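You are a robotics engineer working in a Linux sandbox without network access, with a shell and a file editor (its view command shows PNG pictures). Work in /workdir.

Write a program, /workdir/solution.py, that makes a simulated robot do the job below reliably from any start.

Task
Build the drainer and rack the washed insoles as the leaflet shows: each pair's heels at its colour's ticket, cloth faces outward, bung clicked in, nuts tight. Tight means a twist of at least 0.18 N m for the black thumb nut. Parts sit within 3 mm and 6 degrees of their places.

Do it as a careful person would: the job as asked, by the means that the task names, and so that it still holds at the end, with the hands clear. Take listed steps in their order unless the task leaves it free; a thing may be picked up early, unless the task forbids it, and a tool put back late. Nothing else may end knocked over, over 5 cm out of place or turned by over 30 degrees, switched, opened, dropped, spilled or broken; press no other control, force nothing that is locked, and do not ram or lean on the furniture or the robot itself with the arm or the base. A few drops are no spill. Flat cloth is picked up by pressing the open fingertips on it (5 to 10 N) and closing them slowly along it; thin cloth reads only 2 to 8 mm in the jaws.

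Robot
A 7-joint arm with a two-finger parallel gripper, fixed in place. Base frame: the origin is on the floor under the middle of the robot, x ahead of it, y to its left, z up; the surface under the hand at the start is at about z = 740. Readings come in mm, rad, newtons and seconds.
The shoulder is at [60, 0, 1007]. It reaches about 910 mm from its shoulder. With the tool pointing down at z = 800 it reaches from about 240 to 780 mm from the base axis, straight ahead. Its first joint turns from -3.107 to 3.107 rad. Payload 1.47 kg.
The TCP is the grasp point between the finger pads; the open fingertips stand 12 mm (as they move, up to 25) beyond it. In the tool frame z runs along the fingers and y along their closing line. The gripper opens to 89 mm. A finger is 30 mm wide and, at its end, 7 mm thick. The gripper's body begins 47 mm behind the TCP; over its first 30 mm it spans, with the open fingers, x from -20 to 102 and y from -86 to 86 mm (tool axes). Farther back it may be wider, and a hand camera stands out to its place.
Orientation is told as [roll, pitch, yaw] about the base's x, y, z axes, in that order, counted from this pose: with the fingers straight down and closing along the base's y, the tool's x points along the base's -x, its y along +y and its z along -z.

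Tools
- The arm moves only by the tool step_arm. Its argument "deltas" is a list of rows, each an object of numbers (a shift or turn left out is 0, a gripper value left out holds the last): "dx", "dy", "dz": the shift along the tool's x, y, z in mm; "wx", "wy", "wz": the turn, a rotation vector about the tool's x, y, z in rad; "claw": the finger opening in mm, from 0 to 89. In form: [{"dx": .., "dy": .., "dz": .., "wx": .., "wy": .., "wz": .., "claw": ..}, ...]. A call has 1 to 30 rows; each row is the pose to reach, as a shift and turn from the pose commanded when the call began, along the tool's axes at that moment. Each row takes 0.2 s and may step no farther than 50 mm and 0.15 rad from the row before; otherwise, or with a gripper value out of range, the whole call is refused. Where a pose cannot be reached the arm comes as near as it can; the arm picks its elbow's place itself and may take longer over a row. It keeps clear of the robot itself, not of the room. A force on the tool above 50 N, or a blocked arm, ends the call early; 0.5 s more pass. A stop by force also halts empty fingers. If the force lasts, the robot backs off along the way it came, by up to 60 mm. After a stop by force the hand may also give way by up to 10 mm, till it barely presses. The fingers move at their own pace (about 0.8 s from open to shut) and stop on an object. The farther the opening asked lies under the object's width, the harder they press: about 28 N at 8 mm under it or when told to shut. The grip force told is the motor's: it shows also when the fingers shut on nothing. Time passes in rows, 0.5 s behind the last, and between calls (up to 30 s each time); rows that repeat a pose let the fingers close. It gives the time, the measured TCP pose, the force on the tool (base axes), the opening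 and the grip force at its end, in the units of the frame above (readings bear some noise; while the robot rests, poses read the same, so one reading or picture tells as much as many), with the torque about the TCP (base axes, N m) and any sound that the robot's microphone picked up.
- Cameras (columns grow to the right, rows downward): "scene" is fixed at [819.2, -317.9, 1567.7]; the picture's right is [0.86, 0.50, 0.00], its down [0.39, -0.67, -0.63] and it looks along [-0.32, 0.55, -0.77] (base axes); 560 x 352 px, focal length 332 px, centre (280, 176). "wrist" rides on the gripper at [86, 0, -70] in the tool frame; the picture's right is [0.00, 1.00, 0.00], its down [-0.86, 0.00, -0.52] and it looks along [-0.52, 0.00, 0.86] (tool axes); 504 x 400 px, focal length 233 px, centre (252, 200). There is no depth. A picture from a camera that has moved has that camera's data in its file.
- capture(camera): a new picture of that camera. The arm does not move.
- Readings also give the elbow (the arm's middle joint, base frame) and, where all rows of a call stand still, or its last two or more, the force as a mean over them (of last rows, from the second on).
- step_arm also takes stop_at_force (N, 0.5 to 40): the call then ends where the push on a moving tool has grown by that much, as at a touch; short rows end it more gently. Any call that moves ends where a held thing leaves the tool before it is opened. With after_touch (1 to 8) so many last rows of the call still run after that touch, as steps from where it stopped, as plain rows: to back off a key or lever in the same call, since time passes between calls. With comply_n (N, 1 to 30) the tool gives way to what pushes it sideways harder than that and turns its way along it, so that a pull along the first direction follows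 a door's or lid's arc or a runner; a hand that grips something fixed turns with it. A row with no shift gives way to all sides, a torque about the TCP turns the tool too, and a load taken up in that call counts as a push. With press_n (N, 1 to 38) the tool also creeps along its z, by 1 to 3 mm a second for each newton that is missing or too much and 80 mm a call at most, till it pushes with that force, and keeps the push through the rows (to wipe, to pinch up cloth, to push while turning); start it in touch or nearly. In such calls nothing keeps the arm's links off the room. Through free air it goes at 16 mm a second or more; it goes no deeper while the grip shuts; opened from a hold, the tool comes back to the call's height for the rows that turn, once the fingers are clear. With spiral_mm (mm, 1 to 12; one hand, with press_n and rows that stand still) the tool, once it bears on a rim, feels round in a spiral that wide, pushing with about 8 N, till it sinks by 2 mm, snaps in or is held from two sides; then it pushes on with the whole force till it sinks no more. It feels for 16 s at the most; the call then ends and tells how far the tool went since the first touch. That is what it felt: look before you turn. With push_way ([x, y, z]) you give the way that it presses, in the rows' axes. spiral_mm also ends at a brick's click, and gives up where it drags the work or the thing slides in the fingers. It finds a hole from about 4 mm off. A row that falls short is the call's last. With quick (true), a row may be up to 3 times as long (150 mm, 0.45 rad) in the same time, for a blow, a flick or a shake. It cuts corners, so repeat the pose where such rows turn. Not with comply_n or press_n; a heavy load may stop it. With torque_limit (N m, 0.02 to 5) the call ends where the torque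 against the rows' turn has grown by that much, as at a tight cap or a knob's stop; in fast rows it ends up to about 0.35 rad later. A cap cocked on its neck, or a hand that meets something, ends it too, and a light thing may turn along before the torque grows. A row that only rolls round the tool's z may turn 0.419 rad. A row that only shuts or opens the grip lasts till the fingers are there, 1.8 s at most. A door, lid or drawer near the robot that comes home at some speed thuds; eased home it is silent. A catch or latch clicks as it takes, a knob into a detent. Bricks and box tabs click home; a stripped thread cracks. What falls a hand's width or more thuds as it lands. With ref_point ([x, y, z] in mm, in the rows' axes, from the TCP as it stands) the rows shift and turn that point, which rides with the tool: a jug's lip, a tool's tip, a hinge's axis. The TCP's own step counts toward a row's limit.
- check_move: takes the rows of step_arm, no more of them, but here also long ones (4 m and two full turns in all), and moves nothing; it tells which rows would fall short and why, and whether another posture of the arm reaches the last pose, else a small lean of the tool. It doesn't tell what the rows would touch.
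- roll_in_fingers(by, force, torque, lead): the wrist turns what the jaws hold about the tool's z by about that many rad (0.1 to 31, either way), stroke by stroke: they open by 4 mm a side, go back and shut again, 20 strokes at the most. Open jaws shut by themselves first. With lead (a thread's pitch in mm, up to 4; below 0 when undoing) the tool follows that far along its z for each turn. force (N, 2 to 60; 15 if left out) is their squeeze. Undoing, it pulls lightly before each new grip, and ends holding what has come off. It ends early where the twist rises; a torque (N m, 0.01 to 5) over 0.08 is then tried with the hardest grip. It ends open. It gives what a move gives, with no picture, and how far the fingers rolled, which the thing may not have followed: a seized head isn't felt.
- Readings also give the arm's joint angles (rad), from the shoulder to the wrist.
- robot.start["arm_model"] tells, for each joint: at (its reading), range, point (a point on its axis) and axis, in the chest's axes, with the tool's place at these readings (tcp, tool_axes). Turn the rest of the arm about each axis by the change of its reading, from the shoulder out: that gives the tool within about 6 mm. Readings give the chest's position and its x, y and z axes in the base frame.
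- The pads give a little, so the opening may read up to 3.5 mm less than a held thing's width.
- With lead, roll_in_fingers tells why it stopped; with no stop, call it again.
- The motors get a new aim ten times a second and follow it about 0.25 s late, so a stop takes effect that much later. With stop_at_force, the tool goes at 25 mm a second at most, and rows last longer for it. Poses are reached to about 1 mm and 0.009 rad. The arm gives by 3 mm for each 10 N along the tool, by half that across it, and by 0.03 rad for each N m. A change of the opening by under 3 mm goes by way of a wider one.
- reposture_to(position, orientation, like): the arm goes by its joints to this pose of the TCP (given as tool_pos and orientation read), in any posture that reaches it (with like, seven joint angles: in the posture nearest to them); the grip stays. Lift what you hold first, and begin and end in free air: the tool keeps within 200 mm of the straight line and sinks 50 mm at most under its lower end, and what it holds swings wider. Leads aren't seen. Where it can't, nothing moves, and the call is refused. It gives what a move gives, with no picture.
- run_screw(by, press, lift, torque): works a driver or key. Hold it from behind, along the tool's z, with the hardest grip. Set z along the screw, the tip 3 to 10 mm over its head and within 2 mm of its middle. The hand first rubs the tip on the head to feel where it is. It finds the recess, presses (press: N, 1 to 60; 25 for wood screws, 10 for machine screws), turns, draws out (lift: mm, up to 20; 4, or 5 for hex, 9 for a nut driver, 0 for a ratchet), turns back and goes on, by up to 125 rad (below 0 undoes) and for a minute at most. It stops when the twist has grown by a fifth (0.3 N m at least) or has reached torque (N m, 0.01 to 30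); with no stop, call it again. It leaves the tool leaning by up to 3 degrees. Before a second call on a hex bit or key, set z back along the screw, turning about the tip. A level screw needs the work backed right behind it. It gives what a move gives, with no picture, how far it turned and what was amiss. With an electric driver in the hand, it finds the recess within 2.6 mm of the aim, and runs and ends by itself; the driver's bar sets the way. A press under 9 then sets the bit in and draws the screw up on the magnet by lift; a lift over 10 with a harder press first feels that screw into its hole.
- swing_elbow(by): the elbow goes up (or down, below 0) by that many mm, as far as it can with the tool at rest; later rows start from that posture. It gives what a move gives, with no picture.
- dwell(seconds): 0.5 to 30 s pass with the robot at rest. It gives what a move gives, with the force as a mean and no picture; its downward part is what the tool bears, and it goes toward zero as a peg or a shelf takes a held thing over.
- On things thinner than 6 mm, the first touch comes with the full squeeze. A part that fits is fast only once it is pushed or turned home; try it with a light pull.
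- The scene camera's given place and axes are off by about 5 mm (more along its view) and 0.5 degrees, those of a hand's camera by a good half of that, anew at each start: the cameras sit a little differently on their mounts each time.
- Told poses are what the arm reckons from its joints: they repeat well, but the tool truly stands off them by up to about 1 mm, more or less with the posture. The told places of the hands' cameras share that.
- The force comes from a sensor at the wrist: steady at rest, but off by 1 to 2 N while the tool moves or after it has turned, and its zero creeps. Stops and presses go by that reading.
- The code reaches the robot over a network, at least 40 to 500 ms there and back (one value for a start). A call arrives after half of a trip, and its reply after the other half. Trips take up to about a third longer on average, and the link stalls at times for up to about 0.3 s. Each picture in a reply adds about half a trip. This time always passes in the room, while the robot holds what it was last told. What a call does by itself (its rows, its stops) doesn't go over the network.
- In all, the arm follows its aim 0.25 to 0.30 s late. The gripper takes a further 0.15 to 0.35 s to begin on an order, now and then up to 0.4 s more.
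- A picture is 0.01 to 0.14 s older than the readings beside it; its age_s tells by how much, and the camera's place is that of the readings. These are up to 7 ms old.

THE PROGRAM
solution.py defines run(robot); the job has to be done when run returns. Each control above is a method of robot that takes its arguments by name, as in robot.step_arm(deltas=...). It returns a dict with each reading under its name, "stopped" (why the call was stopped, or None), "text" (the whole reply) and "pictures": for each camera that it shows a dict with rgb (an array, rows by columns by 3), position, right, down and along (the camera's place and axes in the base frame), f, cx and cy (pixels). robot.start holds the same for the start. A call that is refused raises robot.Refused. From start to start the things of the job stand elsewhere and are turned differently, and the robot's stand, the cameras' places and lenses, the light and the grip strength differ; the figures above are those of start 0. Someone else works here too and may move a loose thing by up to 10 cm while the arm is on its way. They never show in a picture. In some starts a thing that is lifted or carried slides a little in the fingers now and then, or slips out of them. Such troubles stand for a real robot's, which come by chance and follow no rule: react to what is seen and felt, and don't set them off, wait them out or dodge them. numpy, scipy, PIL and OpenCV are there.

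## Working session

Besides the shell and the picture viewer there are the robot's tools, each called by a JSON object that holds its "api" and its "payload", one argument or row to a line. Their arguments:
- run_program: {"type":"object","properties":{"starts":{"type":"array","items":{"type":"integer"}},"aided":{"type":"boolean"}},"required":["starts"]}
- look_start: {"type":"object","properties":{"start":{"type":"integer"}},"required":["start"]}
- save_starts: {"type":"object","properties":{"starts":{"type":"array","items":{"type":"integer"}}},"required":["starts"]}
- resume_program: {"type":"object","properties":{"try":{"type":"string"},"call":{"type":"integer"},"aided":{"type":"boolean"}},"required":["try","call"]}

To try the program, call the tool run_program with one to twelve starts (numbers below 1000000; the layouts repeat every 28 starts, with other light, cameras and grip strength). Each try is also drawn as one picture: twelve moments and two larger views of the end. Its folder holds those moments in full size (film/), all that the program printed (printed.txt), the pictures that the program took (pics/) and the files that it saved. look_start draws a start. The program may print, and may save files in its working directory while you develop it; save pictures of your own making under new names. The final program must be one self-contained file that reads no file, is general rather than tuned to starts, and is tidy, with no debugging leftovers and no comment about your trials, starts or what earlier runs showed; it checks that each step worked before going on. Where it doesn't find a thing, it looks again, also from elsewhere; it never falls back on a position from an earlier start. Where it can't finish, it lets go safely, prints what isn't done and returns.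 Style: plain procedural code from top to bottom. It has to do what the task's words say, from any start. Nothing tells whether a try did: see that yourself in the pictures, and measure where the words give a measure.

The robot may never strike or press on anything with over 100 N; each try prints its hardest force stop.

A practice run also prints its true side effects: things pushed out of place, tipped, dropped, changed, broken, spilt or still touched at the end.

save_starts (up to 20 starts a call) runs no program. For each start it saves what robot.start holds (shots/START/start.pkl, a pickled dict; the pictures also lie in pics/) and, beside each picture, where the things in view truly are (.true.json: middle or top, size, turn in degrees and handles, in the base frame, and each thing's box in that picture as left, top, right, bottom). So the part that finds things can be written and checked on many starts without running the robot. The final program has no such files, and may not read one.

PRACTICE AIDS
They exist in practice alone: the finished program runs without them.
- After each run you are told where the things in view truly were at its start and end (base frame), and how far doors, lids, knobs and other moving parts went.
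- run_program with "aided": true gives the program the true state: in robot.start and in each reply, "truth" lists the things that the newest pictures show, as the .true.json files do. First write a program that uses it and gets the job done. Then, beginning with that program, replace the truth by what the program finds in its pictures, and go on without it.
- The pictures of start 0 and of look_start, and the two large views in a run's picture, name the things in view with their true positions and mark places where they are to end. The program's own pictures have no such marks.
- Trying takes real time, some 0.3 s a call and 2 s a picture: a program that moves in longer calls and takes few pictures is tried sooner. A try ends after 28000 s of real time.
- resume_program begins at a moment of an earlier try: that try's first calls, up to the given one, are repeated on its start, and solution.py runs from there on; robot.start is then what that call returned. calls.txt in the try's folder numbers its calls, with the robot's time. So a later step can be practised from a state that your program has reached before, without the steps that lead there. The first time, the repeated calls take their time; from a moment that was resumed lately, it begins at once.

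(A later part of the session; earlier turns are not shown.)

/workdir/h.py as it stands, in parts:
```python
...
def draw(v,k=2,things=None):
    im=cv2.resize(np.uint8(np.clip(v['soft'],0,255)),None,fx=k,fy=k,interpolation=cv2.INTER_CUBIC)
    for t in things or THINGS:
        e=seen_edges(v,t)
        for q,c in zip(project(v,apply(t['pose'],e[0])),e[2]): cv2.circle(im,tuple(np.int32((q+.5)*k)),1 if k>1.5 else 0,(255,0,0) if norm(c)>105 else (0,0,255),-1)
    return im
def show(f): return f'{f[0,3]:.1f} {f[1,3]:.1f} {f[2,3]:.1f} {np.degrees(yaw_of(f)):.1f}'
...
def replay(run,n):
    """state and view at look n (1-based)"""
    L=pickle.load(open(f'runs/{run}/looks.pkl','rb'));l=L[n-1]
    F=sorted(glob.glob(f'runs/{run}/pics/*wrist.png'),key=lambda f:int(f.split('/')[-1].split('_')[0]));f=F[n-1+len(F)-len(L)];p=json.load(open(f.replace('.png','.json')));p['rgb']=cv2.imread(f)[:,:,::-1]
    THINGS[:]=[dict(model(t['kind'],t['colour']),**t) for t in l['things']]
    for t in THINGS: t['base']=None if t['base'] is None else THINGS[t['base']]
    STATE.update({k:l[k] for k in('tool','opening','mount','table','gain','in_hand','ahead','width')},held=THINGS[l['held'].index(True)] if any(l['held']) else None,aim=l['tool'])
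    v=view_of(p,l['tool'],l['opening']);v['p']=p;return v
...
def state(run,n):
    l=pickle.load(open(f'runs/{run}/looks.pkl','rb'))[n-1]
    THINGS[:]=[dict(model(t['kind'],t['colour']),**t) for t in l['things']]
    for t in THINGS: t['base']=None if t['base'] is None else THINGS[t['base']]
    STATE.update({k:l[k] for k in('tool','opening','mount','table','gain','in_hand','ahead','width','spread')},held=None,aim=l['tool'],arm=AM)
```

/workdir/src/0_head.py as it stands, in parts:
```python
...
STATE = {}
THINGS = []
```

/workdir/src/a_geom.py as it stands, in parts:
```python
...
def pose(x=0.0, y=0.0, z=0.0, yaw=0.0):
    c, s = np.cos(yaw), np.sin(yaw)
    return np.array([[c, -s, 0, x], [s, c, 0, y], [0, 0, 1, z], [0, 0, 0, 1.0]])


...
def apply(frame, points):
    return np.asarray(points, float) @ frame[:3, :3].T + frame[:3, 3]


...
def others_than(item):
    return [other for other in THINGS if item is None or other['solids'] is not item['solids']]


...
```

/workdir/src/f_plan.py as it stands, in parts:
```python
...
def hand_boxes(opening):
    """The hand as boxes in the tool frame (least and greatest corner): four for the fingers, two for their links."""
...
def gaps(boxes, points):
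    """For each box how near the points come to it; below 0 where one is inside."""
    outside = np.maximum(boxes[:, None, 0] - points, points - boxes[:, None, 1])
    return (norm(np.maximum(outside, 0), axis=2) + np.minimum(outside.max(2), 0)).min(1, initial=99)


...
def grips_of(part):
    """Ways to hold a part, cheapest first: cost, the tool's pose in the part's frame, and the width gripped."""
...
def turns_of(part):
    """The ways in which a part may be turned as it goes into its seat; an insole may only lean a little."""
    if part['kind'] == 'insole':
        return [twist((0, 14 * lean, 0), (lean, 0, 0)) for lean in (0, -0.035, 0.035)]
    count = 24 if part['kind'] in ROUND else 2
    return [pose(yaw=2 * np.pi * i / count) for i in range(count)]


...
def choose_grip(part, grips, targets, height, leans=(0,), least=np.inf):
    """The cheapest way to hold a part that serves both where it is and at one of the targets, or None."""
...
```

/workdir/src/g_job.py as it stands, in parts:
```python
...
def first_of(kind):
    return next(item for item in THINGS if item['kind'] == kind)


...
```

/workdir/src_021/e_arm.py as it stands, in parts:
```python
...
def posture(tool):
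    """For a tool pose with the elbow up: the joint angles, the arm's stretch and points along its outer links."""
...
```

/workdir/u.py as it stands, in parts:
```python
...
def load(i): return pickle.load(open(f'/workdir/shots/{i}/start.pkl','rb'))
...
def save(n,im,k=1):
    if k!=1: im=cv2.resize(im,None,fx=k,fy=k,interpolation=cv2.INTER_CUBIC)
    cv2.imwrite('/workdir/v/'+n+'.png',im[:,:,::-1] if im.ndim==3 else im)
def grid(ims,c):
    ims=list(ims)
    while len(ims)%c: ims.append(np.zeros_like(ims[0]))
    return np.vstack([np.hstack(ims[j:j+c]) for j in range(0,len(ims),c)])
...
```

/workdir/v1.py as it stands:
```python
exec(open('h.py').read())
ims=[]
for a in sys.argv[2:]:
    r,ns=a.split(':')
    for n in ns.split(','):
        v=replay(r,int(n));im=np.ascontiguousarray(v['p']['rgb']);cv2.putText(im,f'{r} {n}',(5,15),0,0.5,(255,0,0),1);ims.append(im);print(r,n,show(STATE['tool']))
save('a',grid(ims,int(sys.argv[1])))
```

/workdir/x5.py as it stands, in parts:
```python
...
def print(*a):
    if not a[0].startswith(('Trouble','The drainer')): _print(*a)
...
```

```bash
cd /workdir && for s in 131 132 133 134 135 136; do echo == $s; ./K 023_start$s 'comb' 760; done
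```

```text
== 131
189 white comb; g 14; DROP 13 26 [652 -250 893]; #50 (0.85 0.73 0.00) [649 -249 758] [-0.07 0.99 -0.15]; ERR [1. 0 -1.] 98 99; FETCH 723 22 859 -178 0.00 [-0.03 0.88 -0.48]; g 48; set down 0.16; #57 (0.44 0.41 -0.07) [646 -59 779] [0 0 -1.]; ERR [-53. -81. -80] 179 90; FETCH 429 -337 859 108 0.00 [-0.25 0.71 -0.65]; g 0.00; !the fingers did not get hold of it; #64 (0.76 0.68 0.07) [697 155 747] [0 1. 0]; ERR [0 -1. 0] 90 90; FETCH 484 -509 859 115 0.00 [0.85 0.4 -0.35]; g 48; set down -0.20; #71 (0.36 0.35 0.04) [474 -488 858] [-1. 0 0]; ERR [0 0 -1.] 89 90; g 14; home -0.17; placed 0.69 [-0.11 0.22]
384 white comb; g 14; DROP 17 27 [379 -113 846]; #81 (0.86 0.62 0.00) [342 -127 762] [0.13 0.98 -0.18]; ERR [0 0 -1.] 100 100; FETCH 529 -273 859 135 0.00 [0.7 0.71 0]; g 48; set down -0.04; #88 (0.33 0.45 -0.07) [499 -191 777] [-0.04 0.31 -0.95]; ERR [-12. 66. -82.] 161 90; FETCH 415 -293 859 168 0.00 [-0.74 0.14 -0.65]; !it is not where it was; #95 (0.32 0.42 -0.07) [500 -190 776] [-0.04 0.33 -0.94]; ERR [-11. 66. -82.] 160 90; FETCH 387 -312 859 78 0.00 [0.19 0.96 -0.21]; g 0.00; !the fingers did not get hold of it; #102 (0.47 0.30 -0.07) [387 -47 777] [0.12 0.32 -0.94]; ERR [-181. 3. 5.] 160 0; FETCH 405 -308 859 123 0.00 [-0.45 0.66 -0.6]; !it is not where it was; #109 (0.42 0.41 -0.07) [401 -39 818] [0.21 0.32 -0.93]; ERR [-167. 12. 47.] 157 0;
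== 132
186 white comb; g 14; DROP 9 24 [516 347 839]; #50 (0.75 0.58 0.00) [489 354 773] [-0.2 0.97 0.14]; ERR [0 1. -1.] 82 81; FETCH 69 492 859 -33 0.00 [-0.39 -0.59 -0.71]; g 48; set down -1.19; #57 (0.29 0.37 0.00) [86 479 859] [1. 0.02 -0.02]; #63 (0.19 0.40 0.07) [245 300 772] [0 0 1.]; #69 (0.27 0.39 -0.07) [398 500 775] [0.03 0.5 -0.86]; #75 (0.35 0.34 -0.07) [238 502 776] [0.05 0.13 -0.99]; ERR [148. 23. -83.] 172 90; FETCH 397 169 859 164 0.00 [-0.81 0.23 -0.54]; !a move fell short; #82 (0.34 0.41 -0.07) [224 491 779] [0.01 0.03 -1.]; ERR [-266. -28. 15.] 178 0; FETCH 397 169 859 164 0.00 [-0.81 0.23 -0.54]; g 0.00; !the fingers did not get hold of it; #89 (0.30 0.39 -0.07) [231 499 778] [0.01 0.03 -1.]; ERR [-258. -20 14.] 178 0; FETCH 397 169 85
724 white comb; g 14; DROP 8 24 [420 496 854]; #162 (0.67 0.51 0.00) [371 452 766] [-0.1 1. 0]; ERR [0 1. -1.] 89 90; FETCH 69 492 859 -33 0.00 [-0.42 -0.63 -0.65]; g 48; set down -0.99; #169 (0.26 0.37 0.00) [87 480 860] [1. 0 -0.01]; #175 (0.43 0.42 -0.07) [238 308 788] [0.02 0.07 -1.]; ERR [149. -172. -71.] 175 90; FETCH 395 187 859 -150 0.00 [-0.73 -0.41 -0.54]; g 0.00; !the fingers did not get hold of it; #182 (0.42 0.45 -0.07) [244 300 784] [0.02 0.36 -0.93]; ERR [154. -180 -74.] 158 90; FETCH 395 187 859 -150 0.00 [-0.73 -0.41 -0.54]; g 0.00; !the fingers did not get hold of it; #189 (0.40 0.41 -0.07) [218 323 781] [0 0.36 -0.93]; ERR [251. 21. 745.] 158 100; FETCH 395 187 859 -150 0.00 [-0.79 -0.44 -0.42]; g 0.00; !the fingers did not get hol
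== 133
220 white comb; g 14; DROP 6 15 [583 -248 884]; #71 (0.59 0.61 0.00) [572 -213 756] [0 0.89 0.46]; ERR [0 1. -1.] 62 62; FETCH 439 -327 859 167 0.00 [0.21 0.98 -0.07]; g 49; set down -0.11; #78 (0.37 0.45 -0.07) [481 -192 781] [-0.01 0.06 -1.]; ERR [-27. 62. 17.] 176 0; FETCH 410 -345 859 77 0.00 [0.17 0.78 -0.6]; g 0.00; !the fingers did not get hold of it; #85 (0.43 0.45 -0.07) [484 -193 780] [-0.01 0.01 -1.]; ERR [-24. 61. 17.] 179 0; FETCH 410 -345 859 77 0.00 [0.19 0.86 -0.48]; g 0.00; !the fingers did not get hold of it; #92 (0.70 0.69 0.00) [468 -432 759] [0 1. 0]; ERR [0 0 -1.] 89 90; FETCH 439 -327 859 167 0.00 [0.19 0.86 -0.48]; g 48; set down 0.62; #99 (0.25 0.35 0.00) [504 -194 774] [0.04 0.17 0.98]; #108 (0.65 0.57 0.00) [383 -399 757] [
712 white comb; g 14; DROP 7 23 [566 -143 844]; #165 (0.49 0.52 0.04) [559 -107 788] [-0.14 0 0.99]; ERR [0 0 -1.] 8 8; g 14; home -0.90; placed 0.64 [-0.65 0.19]
== 134
211 white comb; g 14; DROP 12 27 [538 -20 929]; #57 (0.75 0.73 0.07) [577 -71 746] [0 1. 0]; ERR [0 -1. 0] 90 90; FETCH 642 40 859 -176 0.00 [-0.06 0.93 -0.35]; g 48; set down 0.07; #64 (0.41 0.49 -0.07) [572 126 777] [0 0.23 -0.97]; ERR [-46. 87. -81.] 166 90; FETCH 470 -103 859 151 0.00 [-0.74 0.4 -0.54]; g 0.00; !the fingers did not get hold of it; #71 (0.37 0.47 -0.07) [572 108 777] [-0.01 0.25 -0.97]; ERR [-43. 68. -82.] 165 90; FETCH 470 -103 859 151 0.00 [-0.74 0.4 -0.54]; g 0.00; !the fingers did not get hold of it; #78 (0.80 0.69 0.00) [646 -92 752] [0.06 1. -0.01]; ERR [0 -2. -1.] 90 90; FETCH 460 -70 859 -118 0.00 [-0.74 0.4 -0.54]; g 48; set down -0.20; #85 (0.55 0.25 -0.07) [336 88 760] [0.03 0.51 -0.86]; #91 (0.81 0.68 0.00) [383 -240 7
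652 white comb; !it is not where it was; #142 (0.77 0.63 0.00) [510 -162 751] [0 0.97 0.24]; ERR [0 -1. -1.] 76 75; FETCH 673 -67 859 130 0.00 [0.76 0.65 -0.07]; g 48; DROP 1 41 [509 -162 796]; #149 (0.75 0.69 0.07) [514 -144 746] [0 1. 0]; ERR [0 -1. 0] 90 90; FETCH 506 -98 859 -28 0.00 [-0.46 -0.86 -0.21]; g 48; set down 0.19; #156 (0.78 0.56 0.00) [421 -244 759] [-0.02 1. 0.01]; ERR [0 -1. -1.] 89 90; FETCH 454 -68 859 -103 0.00 [-0.82 0.19 -0.54]; g 48; set down -0.57; #163 (0.80 0.77 0.00) [519 -206 757] [0 1. 0.01]; ERR [0 -1. -1.] 89 90; FETCH 506 -98 859 -28 0.00 [-0.45 -0.85 -0.28]; !the fingers met something; #170 (0.81 0.78 0.00) [519 -206 757] [0 1. 0]; ERR [0 -1. -1.] 90 90; FETCH 506 -98 859 -28 0.00 [-0.45 -0.85 -0.28]; !the fingers me
== 135
481 white comb; g 13; DROP 4 21 [678 189 839]; #112 (0.53 0.58 0.07) [689 202. 763] [0 0 1.]; ERR [0 0 0] 0 0; !the fingers met something; #119 (0.53 0.57 0.07) [689 202 763] [0 0 1.]; ERR [0 0 0] 0 0; !the fingers met something; #126 (0.53 0.58 0.07) [689 201 763] [0 0 1.]; ERR [0 0 0] 0 0; !the fingers met something; #133 (0.53 0.58 0.07) [689 201 763] [0 0 1.]; ERR [0 0 0] 0 0; !the fingers met something; #140 (0.53 0.56 0.07) [689 202. 763] [0 0 1.]; ERR [0 1. 0] 0 0; !the fingers met something; #147 (0.54 0.58 0.07) [689 201 763] [0 0 1.]; ERR [0 1. 0] 0 0; !the fingers met something; #154 (0.54 0.57 0.07) [689 201 763] [0 0 1.]; ERR [0 1. 0] 0 0; !the fingers met something; #161 (0.54 0.58 0.07) [689 201 763] [0 0 1.]; ERR [0 1. 0] 0 0; !the fi
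850 white comb; g 13; DROP 3 27 [616 190 868]; #191 (0.74 0.71 0.07) [609 191 746] [0 1. 0]; ERR [0 0 0] 90 90; NUDGE [16 11] 0.00 3.14 0.00; #197 (0.71 0.76 0.07) [625 202 746] [0 1. 0]; ERR [0 0 0] 90 90; NUDGE [16 11] 0.00 3.14 0.10; #203 (0.73 0.75 0.07) [641 214 746] [0 1. 0]; ERR [0 0 0] 90 90; NUDGE [16 11] 0.00 3.14 0.80; #209 (0.72 0.76 0.07) [654 223 746] [0 1. 0]; ERR [0 1. 0] 90 90; NUDGE [16 11] 0.00 3.14 0.80; #215 (0.72 0.75 0.07) [668 232 746] [0 1. 0]; ERR [0 1. 0] 90 90; GAVE UP no way to grip the white comb was found; FAILED
== 136
456 white comb; g 14; DROP 10 22 [616 392 848]; #95 (0.43 0.48 -0.07) [630 486 778] [0 0.27 -0.96]; ERR [24. 91. -9.] 164 7; FETCH 277 360 859 -149 0.00 [-0.72 -0.43 -0.54]; !it is not where it was; #102 (0.48 0.49 -0.07) [627 497 783] [-0.01 0.03 -1.]; ERR [20 102. -3.] 178 7; FETCH 277 360 859 1.61 0.00 [-0.76 -0.45 -0.48]; !it is not where it was; #109 (0.59 0.51 -0.07) [626 499 782] [0 0.02 -1.]; ERR [19. 103. -4.] 178 7; FETCH 277 360 859 1.61 0.00 [-0.76 -0.45 -0.48]; !it is not where it was; #116 (0.60 0.50 -0.07) [625 500 780] [0 0.02 -1.]; ERR [18. 104. -6.] 178 7; FETCH 277 360 859 1.61 0.00 [-0.76 -0.45 -0.48]; !it is not where it was; #123 (0.46 0.47 -0.07) [630 495 779] [0.01 0.02 -1.]; ERR [23. 99. -7.] 178 7; FETCH 277 360 859 1.61 0.0
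813 white comb; g 14; DROP 4 11 [570 263 814]; #174 (0.57 0.56 0.04) [548 288 777] [-0.06 0 1.]; ERR [0 0 -1.] 3 3; !the fingers met something; #181 (0.59 0.54 0.04) [548 288 778] [0.06 0 1.]; ERR [0 0 0] 3 3; !the fingers met something; #188 (0.59 0.55 0.04) [548 288 778] [-0.06 0 1.]; ERR [0 0 -1.] 3 3; !the fingers met something; #195 (0.60 0.55 0.04) [548 288 777] [0.06 0 1.]; ERR [0 0 -1.] 3 3; !the fingers met something; #202 (0.60 0.56 0.04) [548 288 778] [0.06 0 1.]; ERR [0 0 -1.] 3 3; !the fingers met something; #209 (0.59 0.57 0.04) [548 288 777] [0.06 0 1.]; ERR [0 0 -1.] 3 3; !the fingers met something; #216 (0.59 0.55 0.04) [548 288 777] [-0.05 0 1.]; ERR [0 0 -1.] 3 3; !the fingers met something; #223 (0.60 0.56 0.04) [548 288 778] [0.0
```

```bash
cd /workdir && cat src/d_find.py
```

```text
# ---------------------------------------------------------------- finding things

def balance_colours(views):
    """Scale the camera's colours so that the table shows in its known colour."""
    pixels = []
    for view in views:
        below = camera_of(view)[:3, 3] * (1, 1, 0) + lattice(range(-90, 91, 6), range(-90, 91, 6), [STATE['table']])
        outward = 140 * unit((below.mean(0) - SHOULDER) * (1, 1, 0))
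        pixels.append(sample(view['soft'], project(view, below + outward)[None])[0])
    pixels = np.log(np.vstack(pixels) + 1.0)
    pixels = pixels[pixels.mean(1) > np.percentile(pixels.mean(1), 80) - 0.3]
    tints = pixels - pixels.mean(1, keepdims=True)
    alike = norm(tints[::10, None] - tints, axis=2) < 0.012
    common = alike.sum(1) > 0.4 * alike.sum(1).max()
    warmest = np.argmax(np.where(common, tints[::10, 0] - tints[::10, 2] + 0.04 * alike.mean(1) / alike.mean(1).max(), -9))
    STATE['gain'] = np.float32(COLOURS['table'] / np.exp(np.median(pixels[alike[warmest]], 0)))
    for view in views:
        view['soft'] *= STATE['gain']


def likeness(pixels, colour):
    """How much pixels look like a colour in any light, from 0 to 1; 'bright' runs from -1 to 1."""
    seen = np.log(pixels + np.float32(12))
    if colour == 'bright':
        return np.clip(2.5 * (seen[..., 2] - np.float32(np.log(COLOURS['table'][2] + 12))), -1, 0.6)
    if colour == 'edge':
        return np.max([likeness(pixels, pair) for pair in PAIRS], 0)
    known = np.log(np.float32(COLOURS['steel' if colour == 'pale' else colour]) + 12)
    light = (seen - known).mean(-1)
    tint = norm(seen - known - light[..., None], axis=-1)
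    spread = dict(steel=0.06, pale=0.2, black=0.2).get(colour, 0.07 + 0.3 * float(norm(known - known.mean())))
    shade = np.maximum(light - 0.25, 0) + np.maximum(-light - (9 if colour == 'black' else 0.5), 0)
    return np.exp(-(tint / spread) ** 2 - (shade / 0.3) ** 2)


def open_pixels(view, item):
    """1 where a view shows neither the hand nor another known thing, the pan aside."""
    mask = np.ones(view['soft'].shape[:2], np.float32)
    known = [other for other in others_than(item) if other['kind'] not in ('pan', 'block') and other['base'] is not item]
    for other in [view['hand']] + known:
        for solid in other['solids']:
            points = apply(other['pose'], solid['edges'][:, 0])
            points = points[apply(inv(camera_of(view)), points)[:, 2] > 15]
            if len(points):
                cv2.fillConvexPoly(mask, cv2.convexHull(np.int32(np.round(project(view, points)))), 0)
    return mask


def propose(item, views, centre, span):
    """The poses within a square round the centre where the views show a standing thing's colours best."""
    marks = marks_of(item)
    radius = max(norm(points[:, :2], axis=1).max() for _, _, points in marks)
    cell = 6.0 if item['kind'] == 'leaflet' else 3.0
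    inner, pad = int(span / cell), int(radius / cell) + 2
    steps = np.arange(-inner - pad, inner + pad + 1) * cell
    ground = np.stack(np.broadcast_arrays(centre[0] + steps[:, None], centre[1] + steps, STATE['table']), -1)
    masks, layers = [open_pixels(view, item) for view in views], {}
    for colour, height in {(colour, round(z)) for colour, _, points in marks for z in points[:, 2]}:
        total, seen = 0, 0.3
        for view, mask in zip(views, masks):
            pixels = project(view, ground + (0, 0, height))
            valid = sample(mask, pixels) * inside(view, pixels)
            total, seen = total + valid * sample(likeness(view['soft'], colour), pixels), seen + valid
        layers[colour, height] = cv2.GaussianBlur(total / seen, (0, 0), 0.6)
    size = 2 * inner + 1
    best, best_yaw = np.full((size, size), -9, np.float32), np.zeros((size, size))
    full = 2 * np.pi if item['kind'] in ('leaflet', 'tub') else np.pi
    for yaw in np.arange(0, full, 1.5 * cell / radius):
        score = np.zeros_like(best)
        for colour, weight, points in marks:
            for x, y, z in apply(pose(yaw=yaw), points):
                i, j = pad + round(x / cell), pad + round(y / cell)
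                score += weight / len(points) * layers[colour, round(z)][i:i + size, j:j + size]
        best_yaw[score > best] = yaw
        best = np.maximum(best, score)
    found = []
    for _ in range(4):
        i, j = np.unravel_index(best.argmax(), best.shape)
        found.append((best[i, j], pose(*ground[pad + i, pad + j], best_yaw[i, j])))
        cv2.circle(best, (int(j), int(i)), 6, -9, -1)
    return found


def best_views(item, views, count=4):
    shown = [len(seen_edges(view, item)[0]) / norm(camera_of(view)[:3, 3] - middle_of(item)) for view in views]
    return [views[i] for i in np.argsort(shown)[::-1][:count] if shown[i] > 0]


def rests_of(item):
    """The ways in which a thing may stand or lie, with its middle over the origin."""
    rests = [np.eye(4)]
    for angle in TIPS.get(item['kind'], ()):
        points = apply(twist(turn=(angle, 0, 0)), item['points'])
        rests.append(twist((0, np.sin(angle) * size_of(item)[2] / 2, -points[:, 2].min()), (angle, 0, 0)))
    return rests


def ground_at(points):
    """How high the floor of the pan or the tub lies over the table, if any of the points is over one."""
    return FLOOR * any((abs(apply(inv(item['pose']), points)[..., :2]) < HOLLOW[item['kind']]).all(-1).any()
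                       for item in THINGS if item['kind'] in HOLLOW)


def count_teeth(comb, views):
    """Shift a comb by whole teeth to where the views show its ends."""
    frame, scores = comb['pose'], {}
    for teeth in range(-3, 4):
        comb['pose'] = frame @ pose(28 * teeth)
        scores[teeth] = agreement(comb, views) - 0.015 * abs(teeth)
    comb['pose'] = frame @ pose(28 * max(scores, key=scores.get))


def search(item, views, centre, span):
    """Set a standing thing to the pose at which the views show it best, and tell how well they do."""
    tried, kind, proposals = [], item['kind'], propose(item, views, centre, span)
    for (score, frame), yaw in itertools.product(proposals, (0, np.pi) if kind == 'pan' else [0]):
        if score >= proposals[0][0] - 0.2:
            set_pose(item, raised(frame, ground_at(frame[:3, 3]) * (kind in ENTRY)) @ pose(yaw=yaw))
            edges = fit(item, best_views(item, views), (3, 2))
            tried.append((score * edges, item['pose'], score, edges))
    tried.sort(key=lambda entry: -entry[0])
    STATE['tried'] = tried #DEV
    there = [entry for entry in tried if norm(entry[1][:2, 3] - tried[0][1][:2, 3]) < 35 and entry[0] >= tried[0][0] - 0.2]
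    set_pose(item, max(there, key=lambda entry: entry[3] + 0.2 * entry[2])[1])
    if kind == 'comb':
        count_teeth(item, best_views(item, views))
    return tried[0][0]


def colours_at(item, views, points):
    """The colours that the views show at those of a thing's points that nothing hides."""
    colours = [np.zeros((0, 3), np.float32)]
    for view in views:
        eye, places = camera_of(view)[:3, 3], apply(item['pose'], points)
        depth = cast([item, view['hand']] + others_than(item), eye, unit(places - eye))[0]
        shown = inside(view, project(view, places)) & (depth > norm(places - eye, axis=1) - 1)
        colours.append(sample(view['soft'], project(view, places)[None])[0][shown])
    return np.vstack(colours)


def sort_by_colour(kind, holder, places, colours, views):
    """Add the things that stand at the holder's places, each with the colour that shows there."""
    spots = lattice((-7, 0, 7), [0], [40])
    costs = np.zeros((len(places), len(colours), 2))
    for j, colour in enumerate(colours):
        item = model(kind, colour)
        if kind == 'insole':
            spots = item['points'][(item['points'][:, 2] > 50) & (item['points'][:, 1] > 2.9)] * (1, 0, 1)
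        for i, turn in itertools.product(range(len(places)), (0, 1)):
            item['pose'] = holder['pose'] @ places[i] @ pose(yaw=turn * np.pi)
            alike = likeness(colours_at(item, views, spots), colour)
            costs[i, j, turn] = -np.log(alike.sum() / (len(alike) + 1) + 1e-6)
    items = []
    for i, j in zip(*linear_sum_assignment(costs.min(2))):
        frame = holder['pose'] @ places[i] @ pose(yaw=costs[i, j].argmin() * np.pi)
        items.append(dict(model(kind, colours[j]), pose=frame, base=holder))
    THINGS.extend(items)
    STATE['costs'] = costs #DEV
    return items


def cloth_side(insole, views):
    """Above 0 where the cloth, which is darker and more coloured than the foam, faces along the insole's y."""
    faces = [colours_at(insole, views, lattice(range(45, 91, 9), [y], (54, 59, 64))) for y in (-3, 3)]
    if min(map(len, faces)) < 5:
        return 0.0
    darkest = [np.log(np.median(face, 0).min() + 12) for face in faces]
    return darkest[0] - darkest[1]
```

```bash
cd /workdir && awk '$2>=112 && $2<=113' runs/023_start135/log.txt | cut -c1-220; echo; awk '$2>=174 && $2<=175' runs/023_start136/log.txt | cut -c1-220; echo; awk '$2>=149 && $2<=151' runs/023_start134/log.txt | cut -c1-220;  awk '$2>=163 && $2<=164' runs/023_start134/log.txt | cut -c1-220; export OMP_NUM_THREADS=1; python v1.py 3 023_start135:113 023_start136:175 023_start134:150,151,157,164
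```

```text
 521 112 1152  close (0.53 0.58 0.07) [689.1 202. 763.96] [0. 0. 1.]
 521 112 1152  ERR [ 0. -0. -0.] 0 0
 521 112 1152  MOVED leaflet 0.25 (0.65 0.39) 672.5 503.2 740.0 31.04 665.8 503.4 740.0 28.75
 521 112 1152  weak leaflet 0.39
 521 112 1152  weak comb 0.44
 521 112 1152  plan 0.73 ([-1.13 0. 49.34] -0.14 0)
 526 113 1179  seen 0.70 [-0.07 -0.14 0. ]
 528 113 1184     > stopped in row 8: TOUCH | 
 528 113 1184  TROUBLE the fingers met something

 854 174 1951  close (0.57 0.56 0.04) [548.54 288.4 777.99] [-0.06 0. 1. ]
 854 174 1951  ERR [-0. 0. -1.] 3 3
 854 174 1951  weak comb 0.21
 854 174 1951  plan 0.02 ([ 0. 0. 47.5] 0.00 0)
 860 175 1973  seen 0.75 [-0.97 -0.27 -0.06]
 862 175 1978     > stopped in row 9: TOUCH | 
 862 175 1978  TROUBLE the fingers met something

 723 149 1520  close (0.75 0.69 0.07) [ 514.99 -144.79 746.95] [-0. 1. -0.]
 723 149 1520  ERR [-0. -1. -0.] 90 90
 723 149 1520  weak strip 0.43
 723 149 1520  plan inf None
 723 149 1520  plan 5 None
 723 149 1520  plan 2.26 ([ 5.95 19.69 24. ] 0.00 0.00)
 723 149 1520  FETCH 506.1 -98.7 859.0 -28.26 0.00 [-0.46 -0.86 -0.21]
 729 150 1559  seen 0.82 [-0.62 -0. 0.08]
 731 150 1562   settle [-0.1 -0.05 -0.25]
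 732 150 1563  gripped 48.00
 733 150 1564   carry 25 [153 140 246 146 272] [ 46 98 127 149 157 156]
 734 150 1574   settle carried [ 0.06 -0. -0.08 0. 0.03 -0.03 -0.02]
 735 150 1576   settle [-0.17 0.32 0.1 -0.27 0.43 0.1 ]
 736 150 1577     > stopped in row 4: TOUCH | 
 736 150 1577  set down 0.19
 740 150 1583   split -1.68
 815 163 1725  close (0.80 0.77 0.00) [ 519.64 -206.08 757.98] [-0. 1. 0.01]
 815 163 1725  ERR [-0. -1. -1.] 89 90
 815 163 1725  weak comb 0.07
 815 163 1725  plan inf None
 815 163 1725  plan 5 None
 815 163 1725  plan 3.05 ([ 4.53 20.07 24. ] 0.00 0.07)
 815 163 1725  FETCH 506.1 -98.7 859.0 -28.26 0.00 [-0.45 -0.85 -0.28]
 821 164 1760  seen 0.87 [ 0.14 -0. 0.1 ]
 823 164 1763     > stopped in row 3: TOUCH | 
 823 164 1763  TROUBLE the fingers met something
023_start135 113 663.6 193.9 991.8 31.5
023_start136 175 566.8 307.7 892.4 46.1
023_start134 150 471.9 -148.4 833.9 -175.3
023_start134 151 489.7 -100.7 986.1 -13.2
023_start134 157 438.5 -330.2 881.8 101.5
023_start134 164 517.0 -201.1 964.6 -99.2
```

View /workdir/v/a.png

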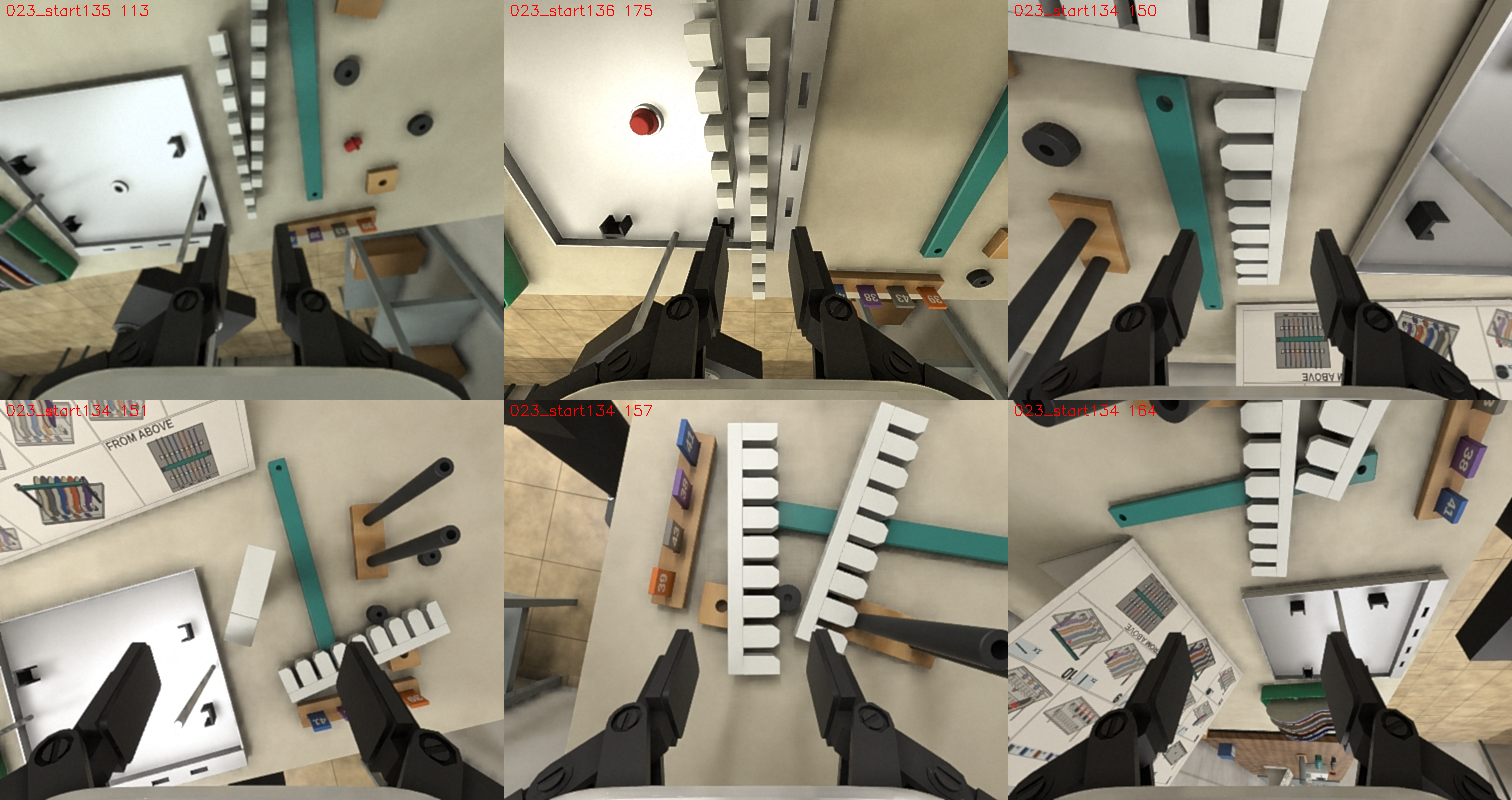

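```bash
cd /workdir && export OMP_NUM_THREADS=1; cat > t30.py <<'E'
exec(open('h.py').read())
ims=[]
for run,n in (('023_start135',113),('023_start135',120)):
    v=replay(run,n);L=pickle.load(open(f'runs/{run}/looks.pkl','rb'))[n-1]
    tr=L['truth'];tr=tr if isinstance(tr,list) else sum(tr.values(),[])
    for t in tr:
        if 'comb' in t['name']: print({k:t[k] for k in t if k in('name','centre','turn','tilt','yaw')})
    C=[t for t in THINGS if t['kind']=='comb']
    for t in C: print(show(t['pose']))
    ims.append(draw(v,2,C)[:500,200:800])
save('a',grid(ims,2))
E
python t30.py; grep -n "" runs/023_start135/calls.txt | sed -n 524,532p | cut -c1-400
```

```text
{'name': 'slotted comb', 'centre': [624.0, 189.0, 764.0], 'yaw': 40.0, 'tilt': 0}
{'name': 'slotted comb', 'centre': [689.0, 202.0, 764.0], 'yaw': 32.0, 'tilt': 0}
689.1 202.0 740.0 -148.4
623.8 188.8 740.0 40.2
{'name': 'slotted comb', 'centre': [625.0, 189.0, 764.0], 'yaw': 40.0, 'tilt': 0}
{'name': 'slotted comb', 'centre': [689.0, 202.0, 764.0], 'yaw': 32.0, 'tilt': 0}
689.3 202.1 740.0 -148.4
623.8 188.8 740.0 40.2
524:524 1179.4 s dwell
525:525 1179.6 s capture
526:526 1181.4 s step_arm
527:527 1183.6 s step_arm
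528:528 1185.3 s step_arm
529:529 1187.2 s step_arm
530:530 1189.7 s reposture_to
531:531 1190.8 s dwell
532:532 1191.0 s capture
```

View /workdir/v/a.png

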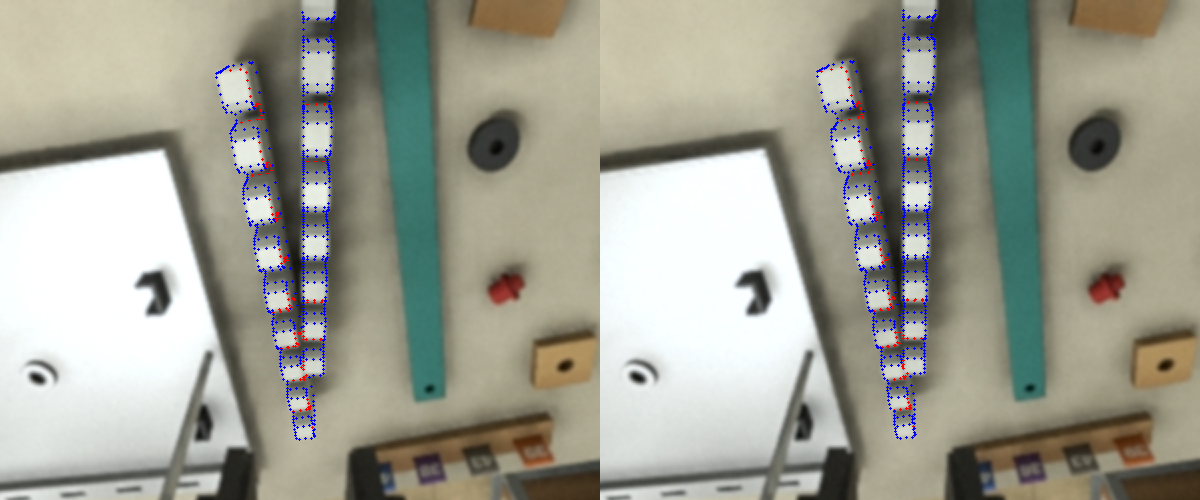

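```bash
cd /workdir && export OMP_NUM_THREADS=1; cat > t30.py <<'E'
exec(open('h.py').read())
run='023_start135';state(run,113)
print(STATE['opening'])
C=[t for t in THINGS if t['kind']=='comb'];part=C[0];pan=first_of('pan')
plan=choose_grip(part,grips_of(part),[pan['pose']@pose(0,60,8)@t for t in turns_of(part)],35)
tool=part['pose']@plan['grip'];print(plan['opening'],tool,posture(tool)[:2])
for o in others_than(part):
    g=gaps(hand_boxes(plan['opening']),apply(inv(tool)@o['pose'],o['points']))
    if g.min()<60: print(o['kind'],g)
E
python t30.py; awk '$2>=104 && $2<=185' runs/023_start135/log.txt | grep -E "stopped|plan" | cut -c1-150 | head -30
```

```text
24.4
24 [[  0.84   0.52  -0.12 690.06]
 [  0.52  -0.85  -0.07 202.59]
 [ -0.14   0.    -0.99 789.31]
 [  0.     0.     0.     1.  ]] (array([ 0.32,  1.01,  0.  ,  0.99, -0.03,  1.27, -0.22]), np.float64(621.1400883024705))
pan [60.22 92.74 63.8  98.14 57.99 99.   83.12 83.34 99.   99.  ]
post [99.   99.   99.   97.2  99.   66.25 54.96 99.   69.79 69.79]
handle [54.58 24.18 63.03 37.67 74.46 54.11 78.61 99.   81.   96.75]
comb [ 1.93 34.4   0.53 35.56 18.1  42.38 42.58 77.67 52.75 70.53]
 477 104 1077     > stopped in row 5: TOUCH | 
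 485 105 1089  plan 0.09 ([ 0. 0. 47.5] 0.00 0)
 521 112 1152  plan 0.73 ([-1.13 0. 49.34] -0.14 0)
 528 113 1184     > stopped in row 8: TOUCH | 
 553 119 1226  plan 0.73 ([-1.13 0. 49.34] -0.14 0)
 560 120 1257     > stopped in row 8: TOUCH | 
 585 126 1300  plan 0.73 ([-1.13 0. 49.34] -0.14 0)
 592 127 1326     > stopped in row 6: TOUCH | 
 617 133 1368  plan 0.73 ([ 1.13 0. 49.34] -0.14 0)
 624 134 1397     > stopped in row 7: TOUCH | 
 649 140 1442  plan 0.73 ([ 1.13 0. 49.34] -0.14 0)
 656 141 1471     > stopped in row 8: TOUCH | 
 681 147 1512  plan 0.73 ([-1.13 0. 49.34] -0.14 0)
 688 148 1543     > stopped in row 7: TOUCH | 
 713 154 1586  plan 0.73 ([-1.13 0. 49.34] -0.14 0)
 720 155 1615     > stopped in row 6: TOUCH | 
 745 161 1656  plan 0.73 ([-1.13 0. 49.34] -0.14 0)
 752 162 1684     > stopped in row 7: TOUCH | 
 777 168 1726  plan 0.73 ([-1.13 0. 49.34] -0.14 0)
 784 169 1755     > stopped in row 7: TOUCH | 
 809 175 1798  plan 0.73 ([ 1.13 0. 49.34] -0.14 0)
 816 176 1825     > stopped in row 6: TOUCH | 
 841 182 1866  plan 0.73 ([-1.13 0. 49.34] -0.14 0)
 848 183 1893     > stopped in row 7: TOUCH | 
 854 184 1902  plan 1.83 ([84. 0. 47.5] 0.00 0)
```

```bash
cd /workdir && export OMP_NUM_THREADS=1; python v1.py 3 023_start133:171,176,269 023_start134:216,221 023_start135:238 >/dev/null
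```

```text
(no output)
```

View /workdir/v/a.png

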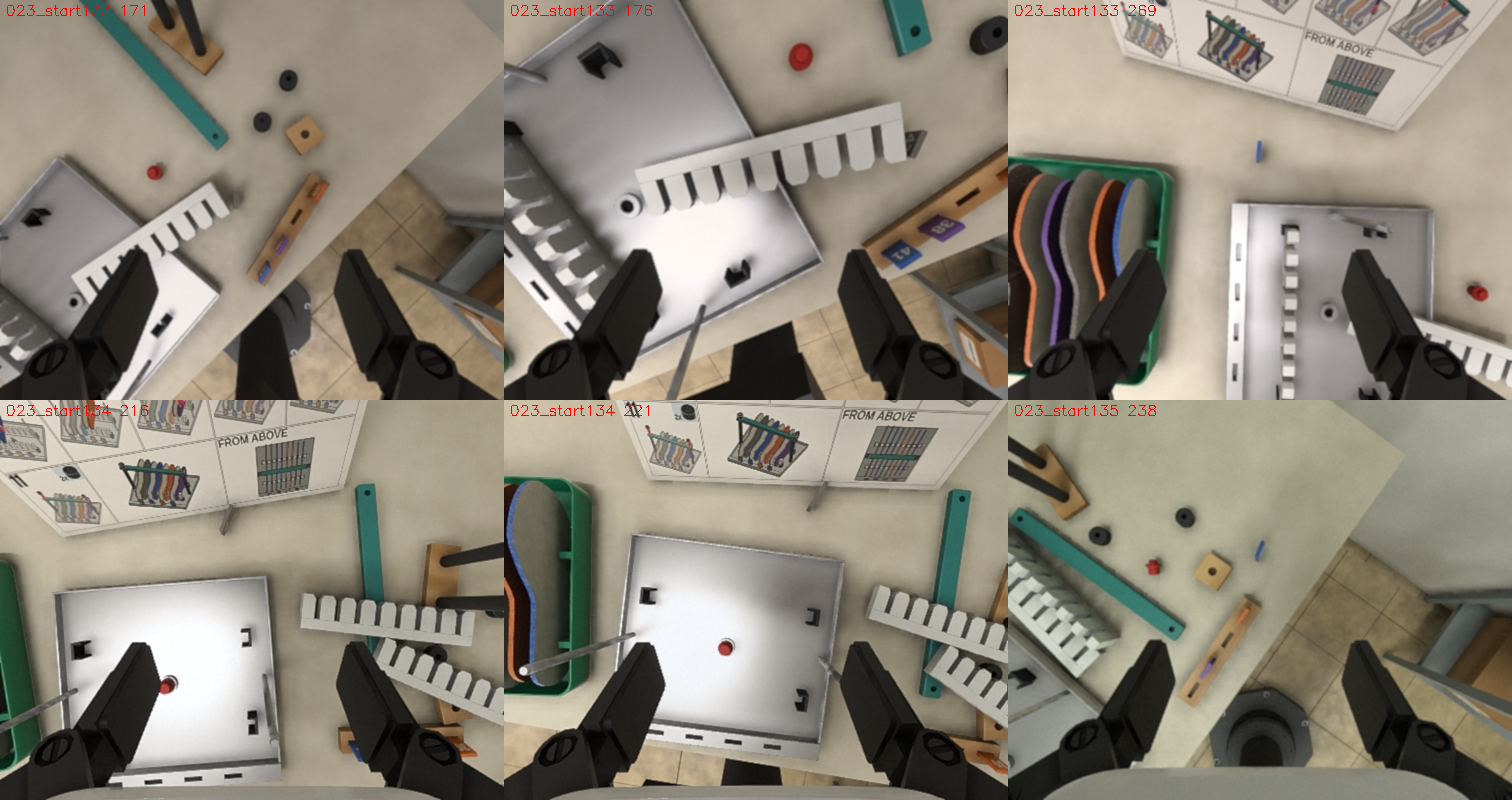

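```bash
cd /workdir && cp -r src src_023 && cat ed.py && cat t21.py && cat t17.py
```

```text
import re
def sub(f,a,b,n=1):
    f='/workdir/'+f;s=open(f).read(); assert s.count(a)>=1,(f,a); open(f,'w').write(s.replace(a,b) if n==0 else s.replace(a,b,n))
def subdef(name,new):
    import glob
    for f in glob.glob('/workdir/src/*.py'):
        s=open(f).read(); m=re.search(r'^def '+name+r'\(.*?(?=^def |^# ---|\Z)',s,re.S|re.M)
        if m: open(f,'w').write(s[:m.start()]+(new.strip('\n')+'\n\n\n' if new else '')+s[m.end():]);return
    assert 0,name
def rep(a,b):
    import glob
    hits=[f for f in glob.glob('/workdir/src/*.py') if a in open(f).read()]
    assert len(hits)==1 and open(hits[0]).read().count(a)==1,(a,hits)
    s=open(hits[0]).read();open(hits[0],'w').write(s.replace(a,b))
__name__='x';exec(open('drops.py').read())
D=drops();res=pickle.load(open('v/res.pkl','rb'));O=[]
def take(p,plan): t=p['pose']@plan['grip'];O.append(f"take(w{plan['width']} o{plan['opening']} p{np.arctan2(t[2,0],-t[2,2]):.1f} s{t[2,1]:.1f})")
def set_down(p,f): p['pose']=f;O.append(f'down({f[2,2]:.1f},{f[2,0]:.0f})')
def climb(*a): pass
set_claw=travel=move=climb
def feel(g,f):
    if f==4: STATE['g']=g
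    else: part['pose']=pose(*(g-STATE['g'])[:3,3])@part['pose'];O.append(f"nudge{np.int32((g-STATE['g'])[:2,3])}")
def go(c,seat):
  pan=first_of('pan');O[:]=[];t=time.time()
  for i in range(5):
    plan=choose_grip(c,grips_of(c),[pan['pose']@seat@t for t in turns_of(c)],ENTRY[c['kind']]+14)
    if plan: take(c,plan);O.append('OK');break
    if c['kind']=='insole': break
    try: fetch(c)
    except LookupError as e: O.append('NONE');break
  return ' '.join(O)+' %.0fs'%(time.time()-t)
if len(sys.argv)>1:
 for k in eval(sys.argv[1]):
    d=D[k];state(d['run'],d['n']+1);part=THINGS[d['i']];pan=first_of('pan')
    for p,seat in steps():
        if p is part: break
        p.update(pose=pan['pose']@seat,base=pan)
    part['pose']=res[k]
    print(k,d['kind'],'%.0f'%np.degrees(np.arccos(min(part['pose'][2,2],1))),go(part,seat),flush=True)
__name__='x';exec(open('drops.py').read())
D=drops();sel=eval(sys.argv[1]);res=pickle.load(open('v/res.pkl','rb')) if os.path.exists('v/res.pkl') else {}
ims=[]
for k in sel:
    d=D[k];V=[replay(d['run'],d['n']+j) for j in (6,5,4,3,2,1)][::-1];part=THINGS[d['i']];t=d['t'];b=part['pose']
    for j,e in enumerate(D[:k]):
        if e['run']==d['run'] and j in res: THINGS[e['i']]['pose']=res[j]
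    t0=time.time();s1=search_freely(part,V[:3],130+size_of(part).max()/3);m1=middle_of(part);t1=time.time()-t0;a=STATE['tried'][0][3:5]
    s2=search_freely(part,V[3:]+V[:1],20+size_of(part).max()/2);set_top_end(part,V[3:],b);res[k]=part['pose']
    print(k,d['colour'],d['kind'],np.array(a),np.array(STATE['tried'][0][3:]),'%.0f'%norm(m1-middle_of(part)),'|',t and np.round(middle_of(part)-t['centre']),'%.0f'%np.degrees(np.arccos(min(part['pose'][2,2],1))),t and t['tilt'],'%.0fs'%t1,flush=True)
    v=V[0];c=project(v,middle_of(part));r=40 if d['kind'] in('ticket','nut','bung') else 130
    im=draw(v,3 if r==40 else 1,[part]);cv2.circle(im,tuple(np.int32((project(v,apply(part['pose'],(0,0,size_of(part)[2])))+.5)*(3 if r==40 else 1))),3,(255,255,0),-1)
    im=cv2.resize(cv2.getRectSubPix(im,(2*r*(3 if r==40 else 1),)*2,tuple(map(float,(c+.5)*(3 if r==40 else 1)))),(250,250),interpolation=cv2.INTER_CUBIC);cv2.putText(im,f"{k}",(3,13),0,.5,(255,0,0),1);save(f'd{k}',im)
r2=pickle.load(open('v/res.pkl','rb')) if os.path.exists('v/res.pkl') else {}
r2.update({k:res[k] for k in sel});pickle.dump(r2,open('v/res.pkl','wb'))
```

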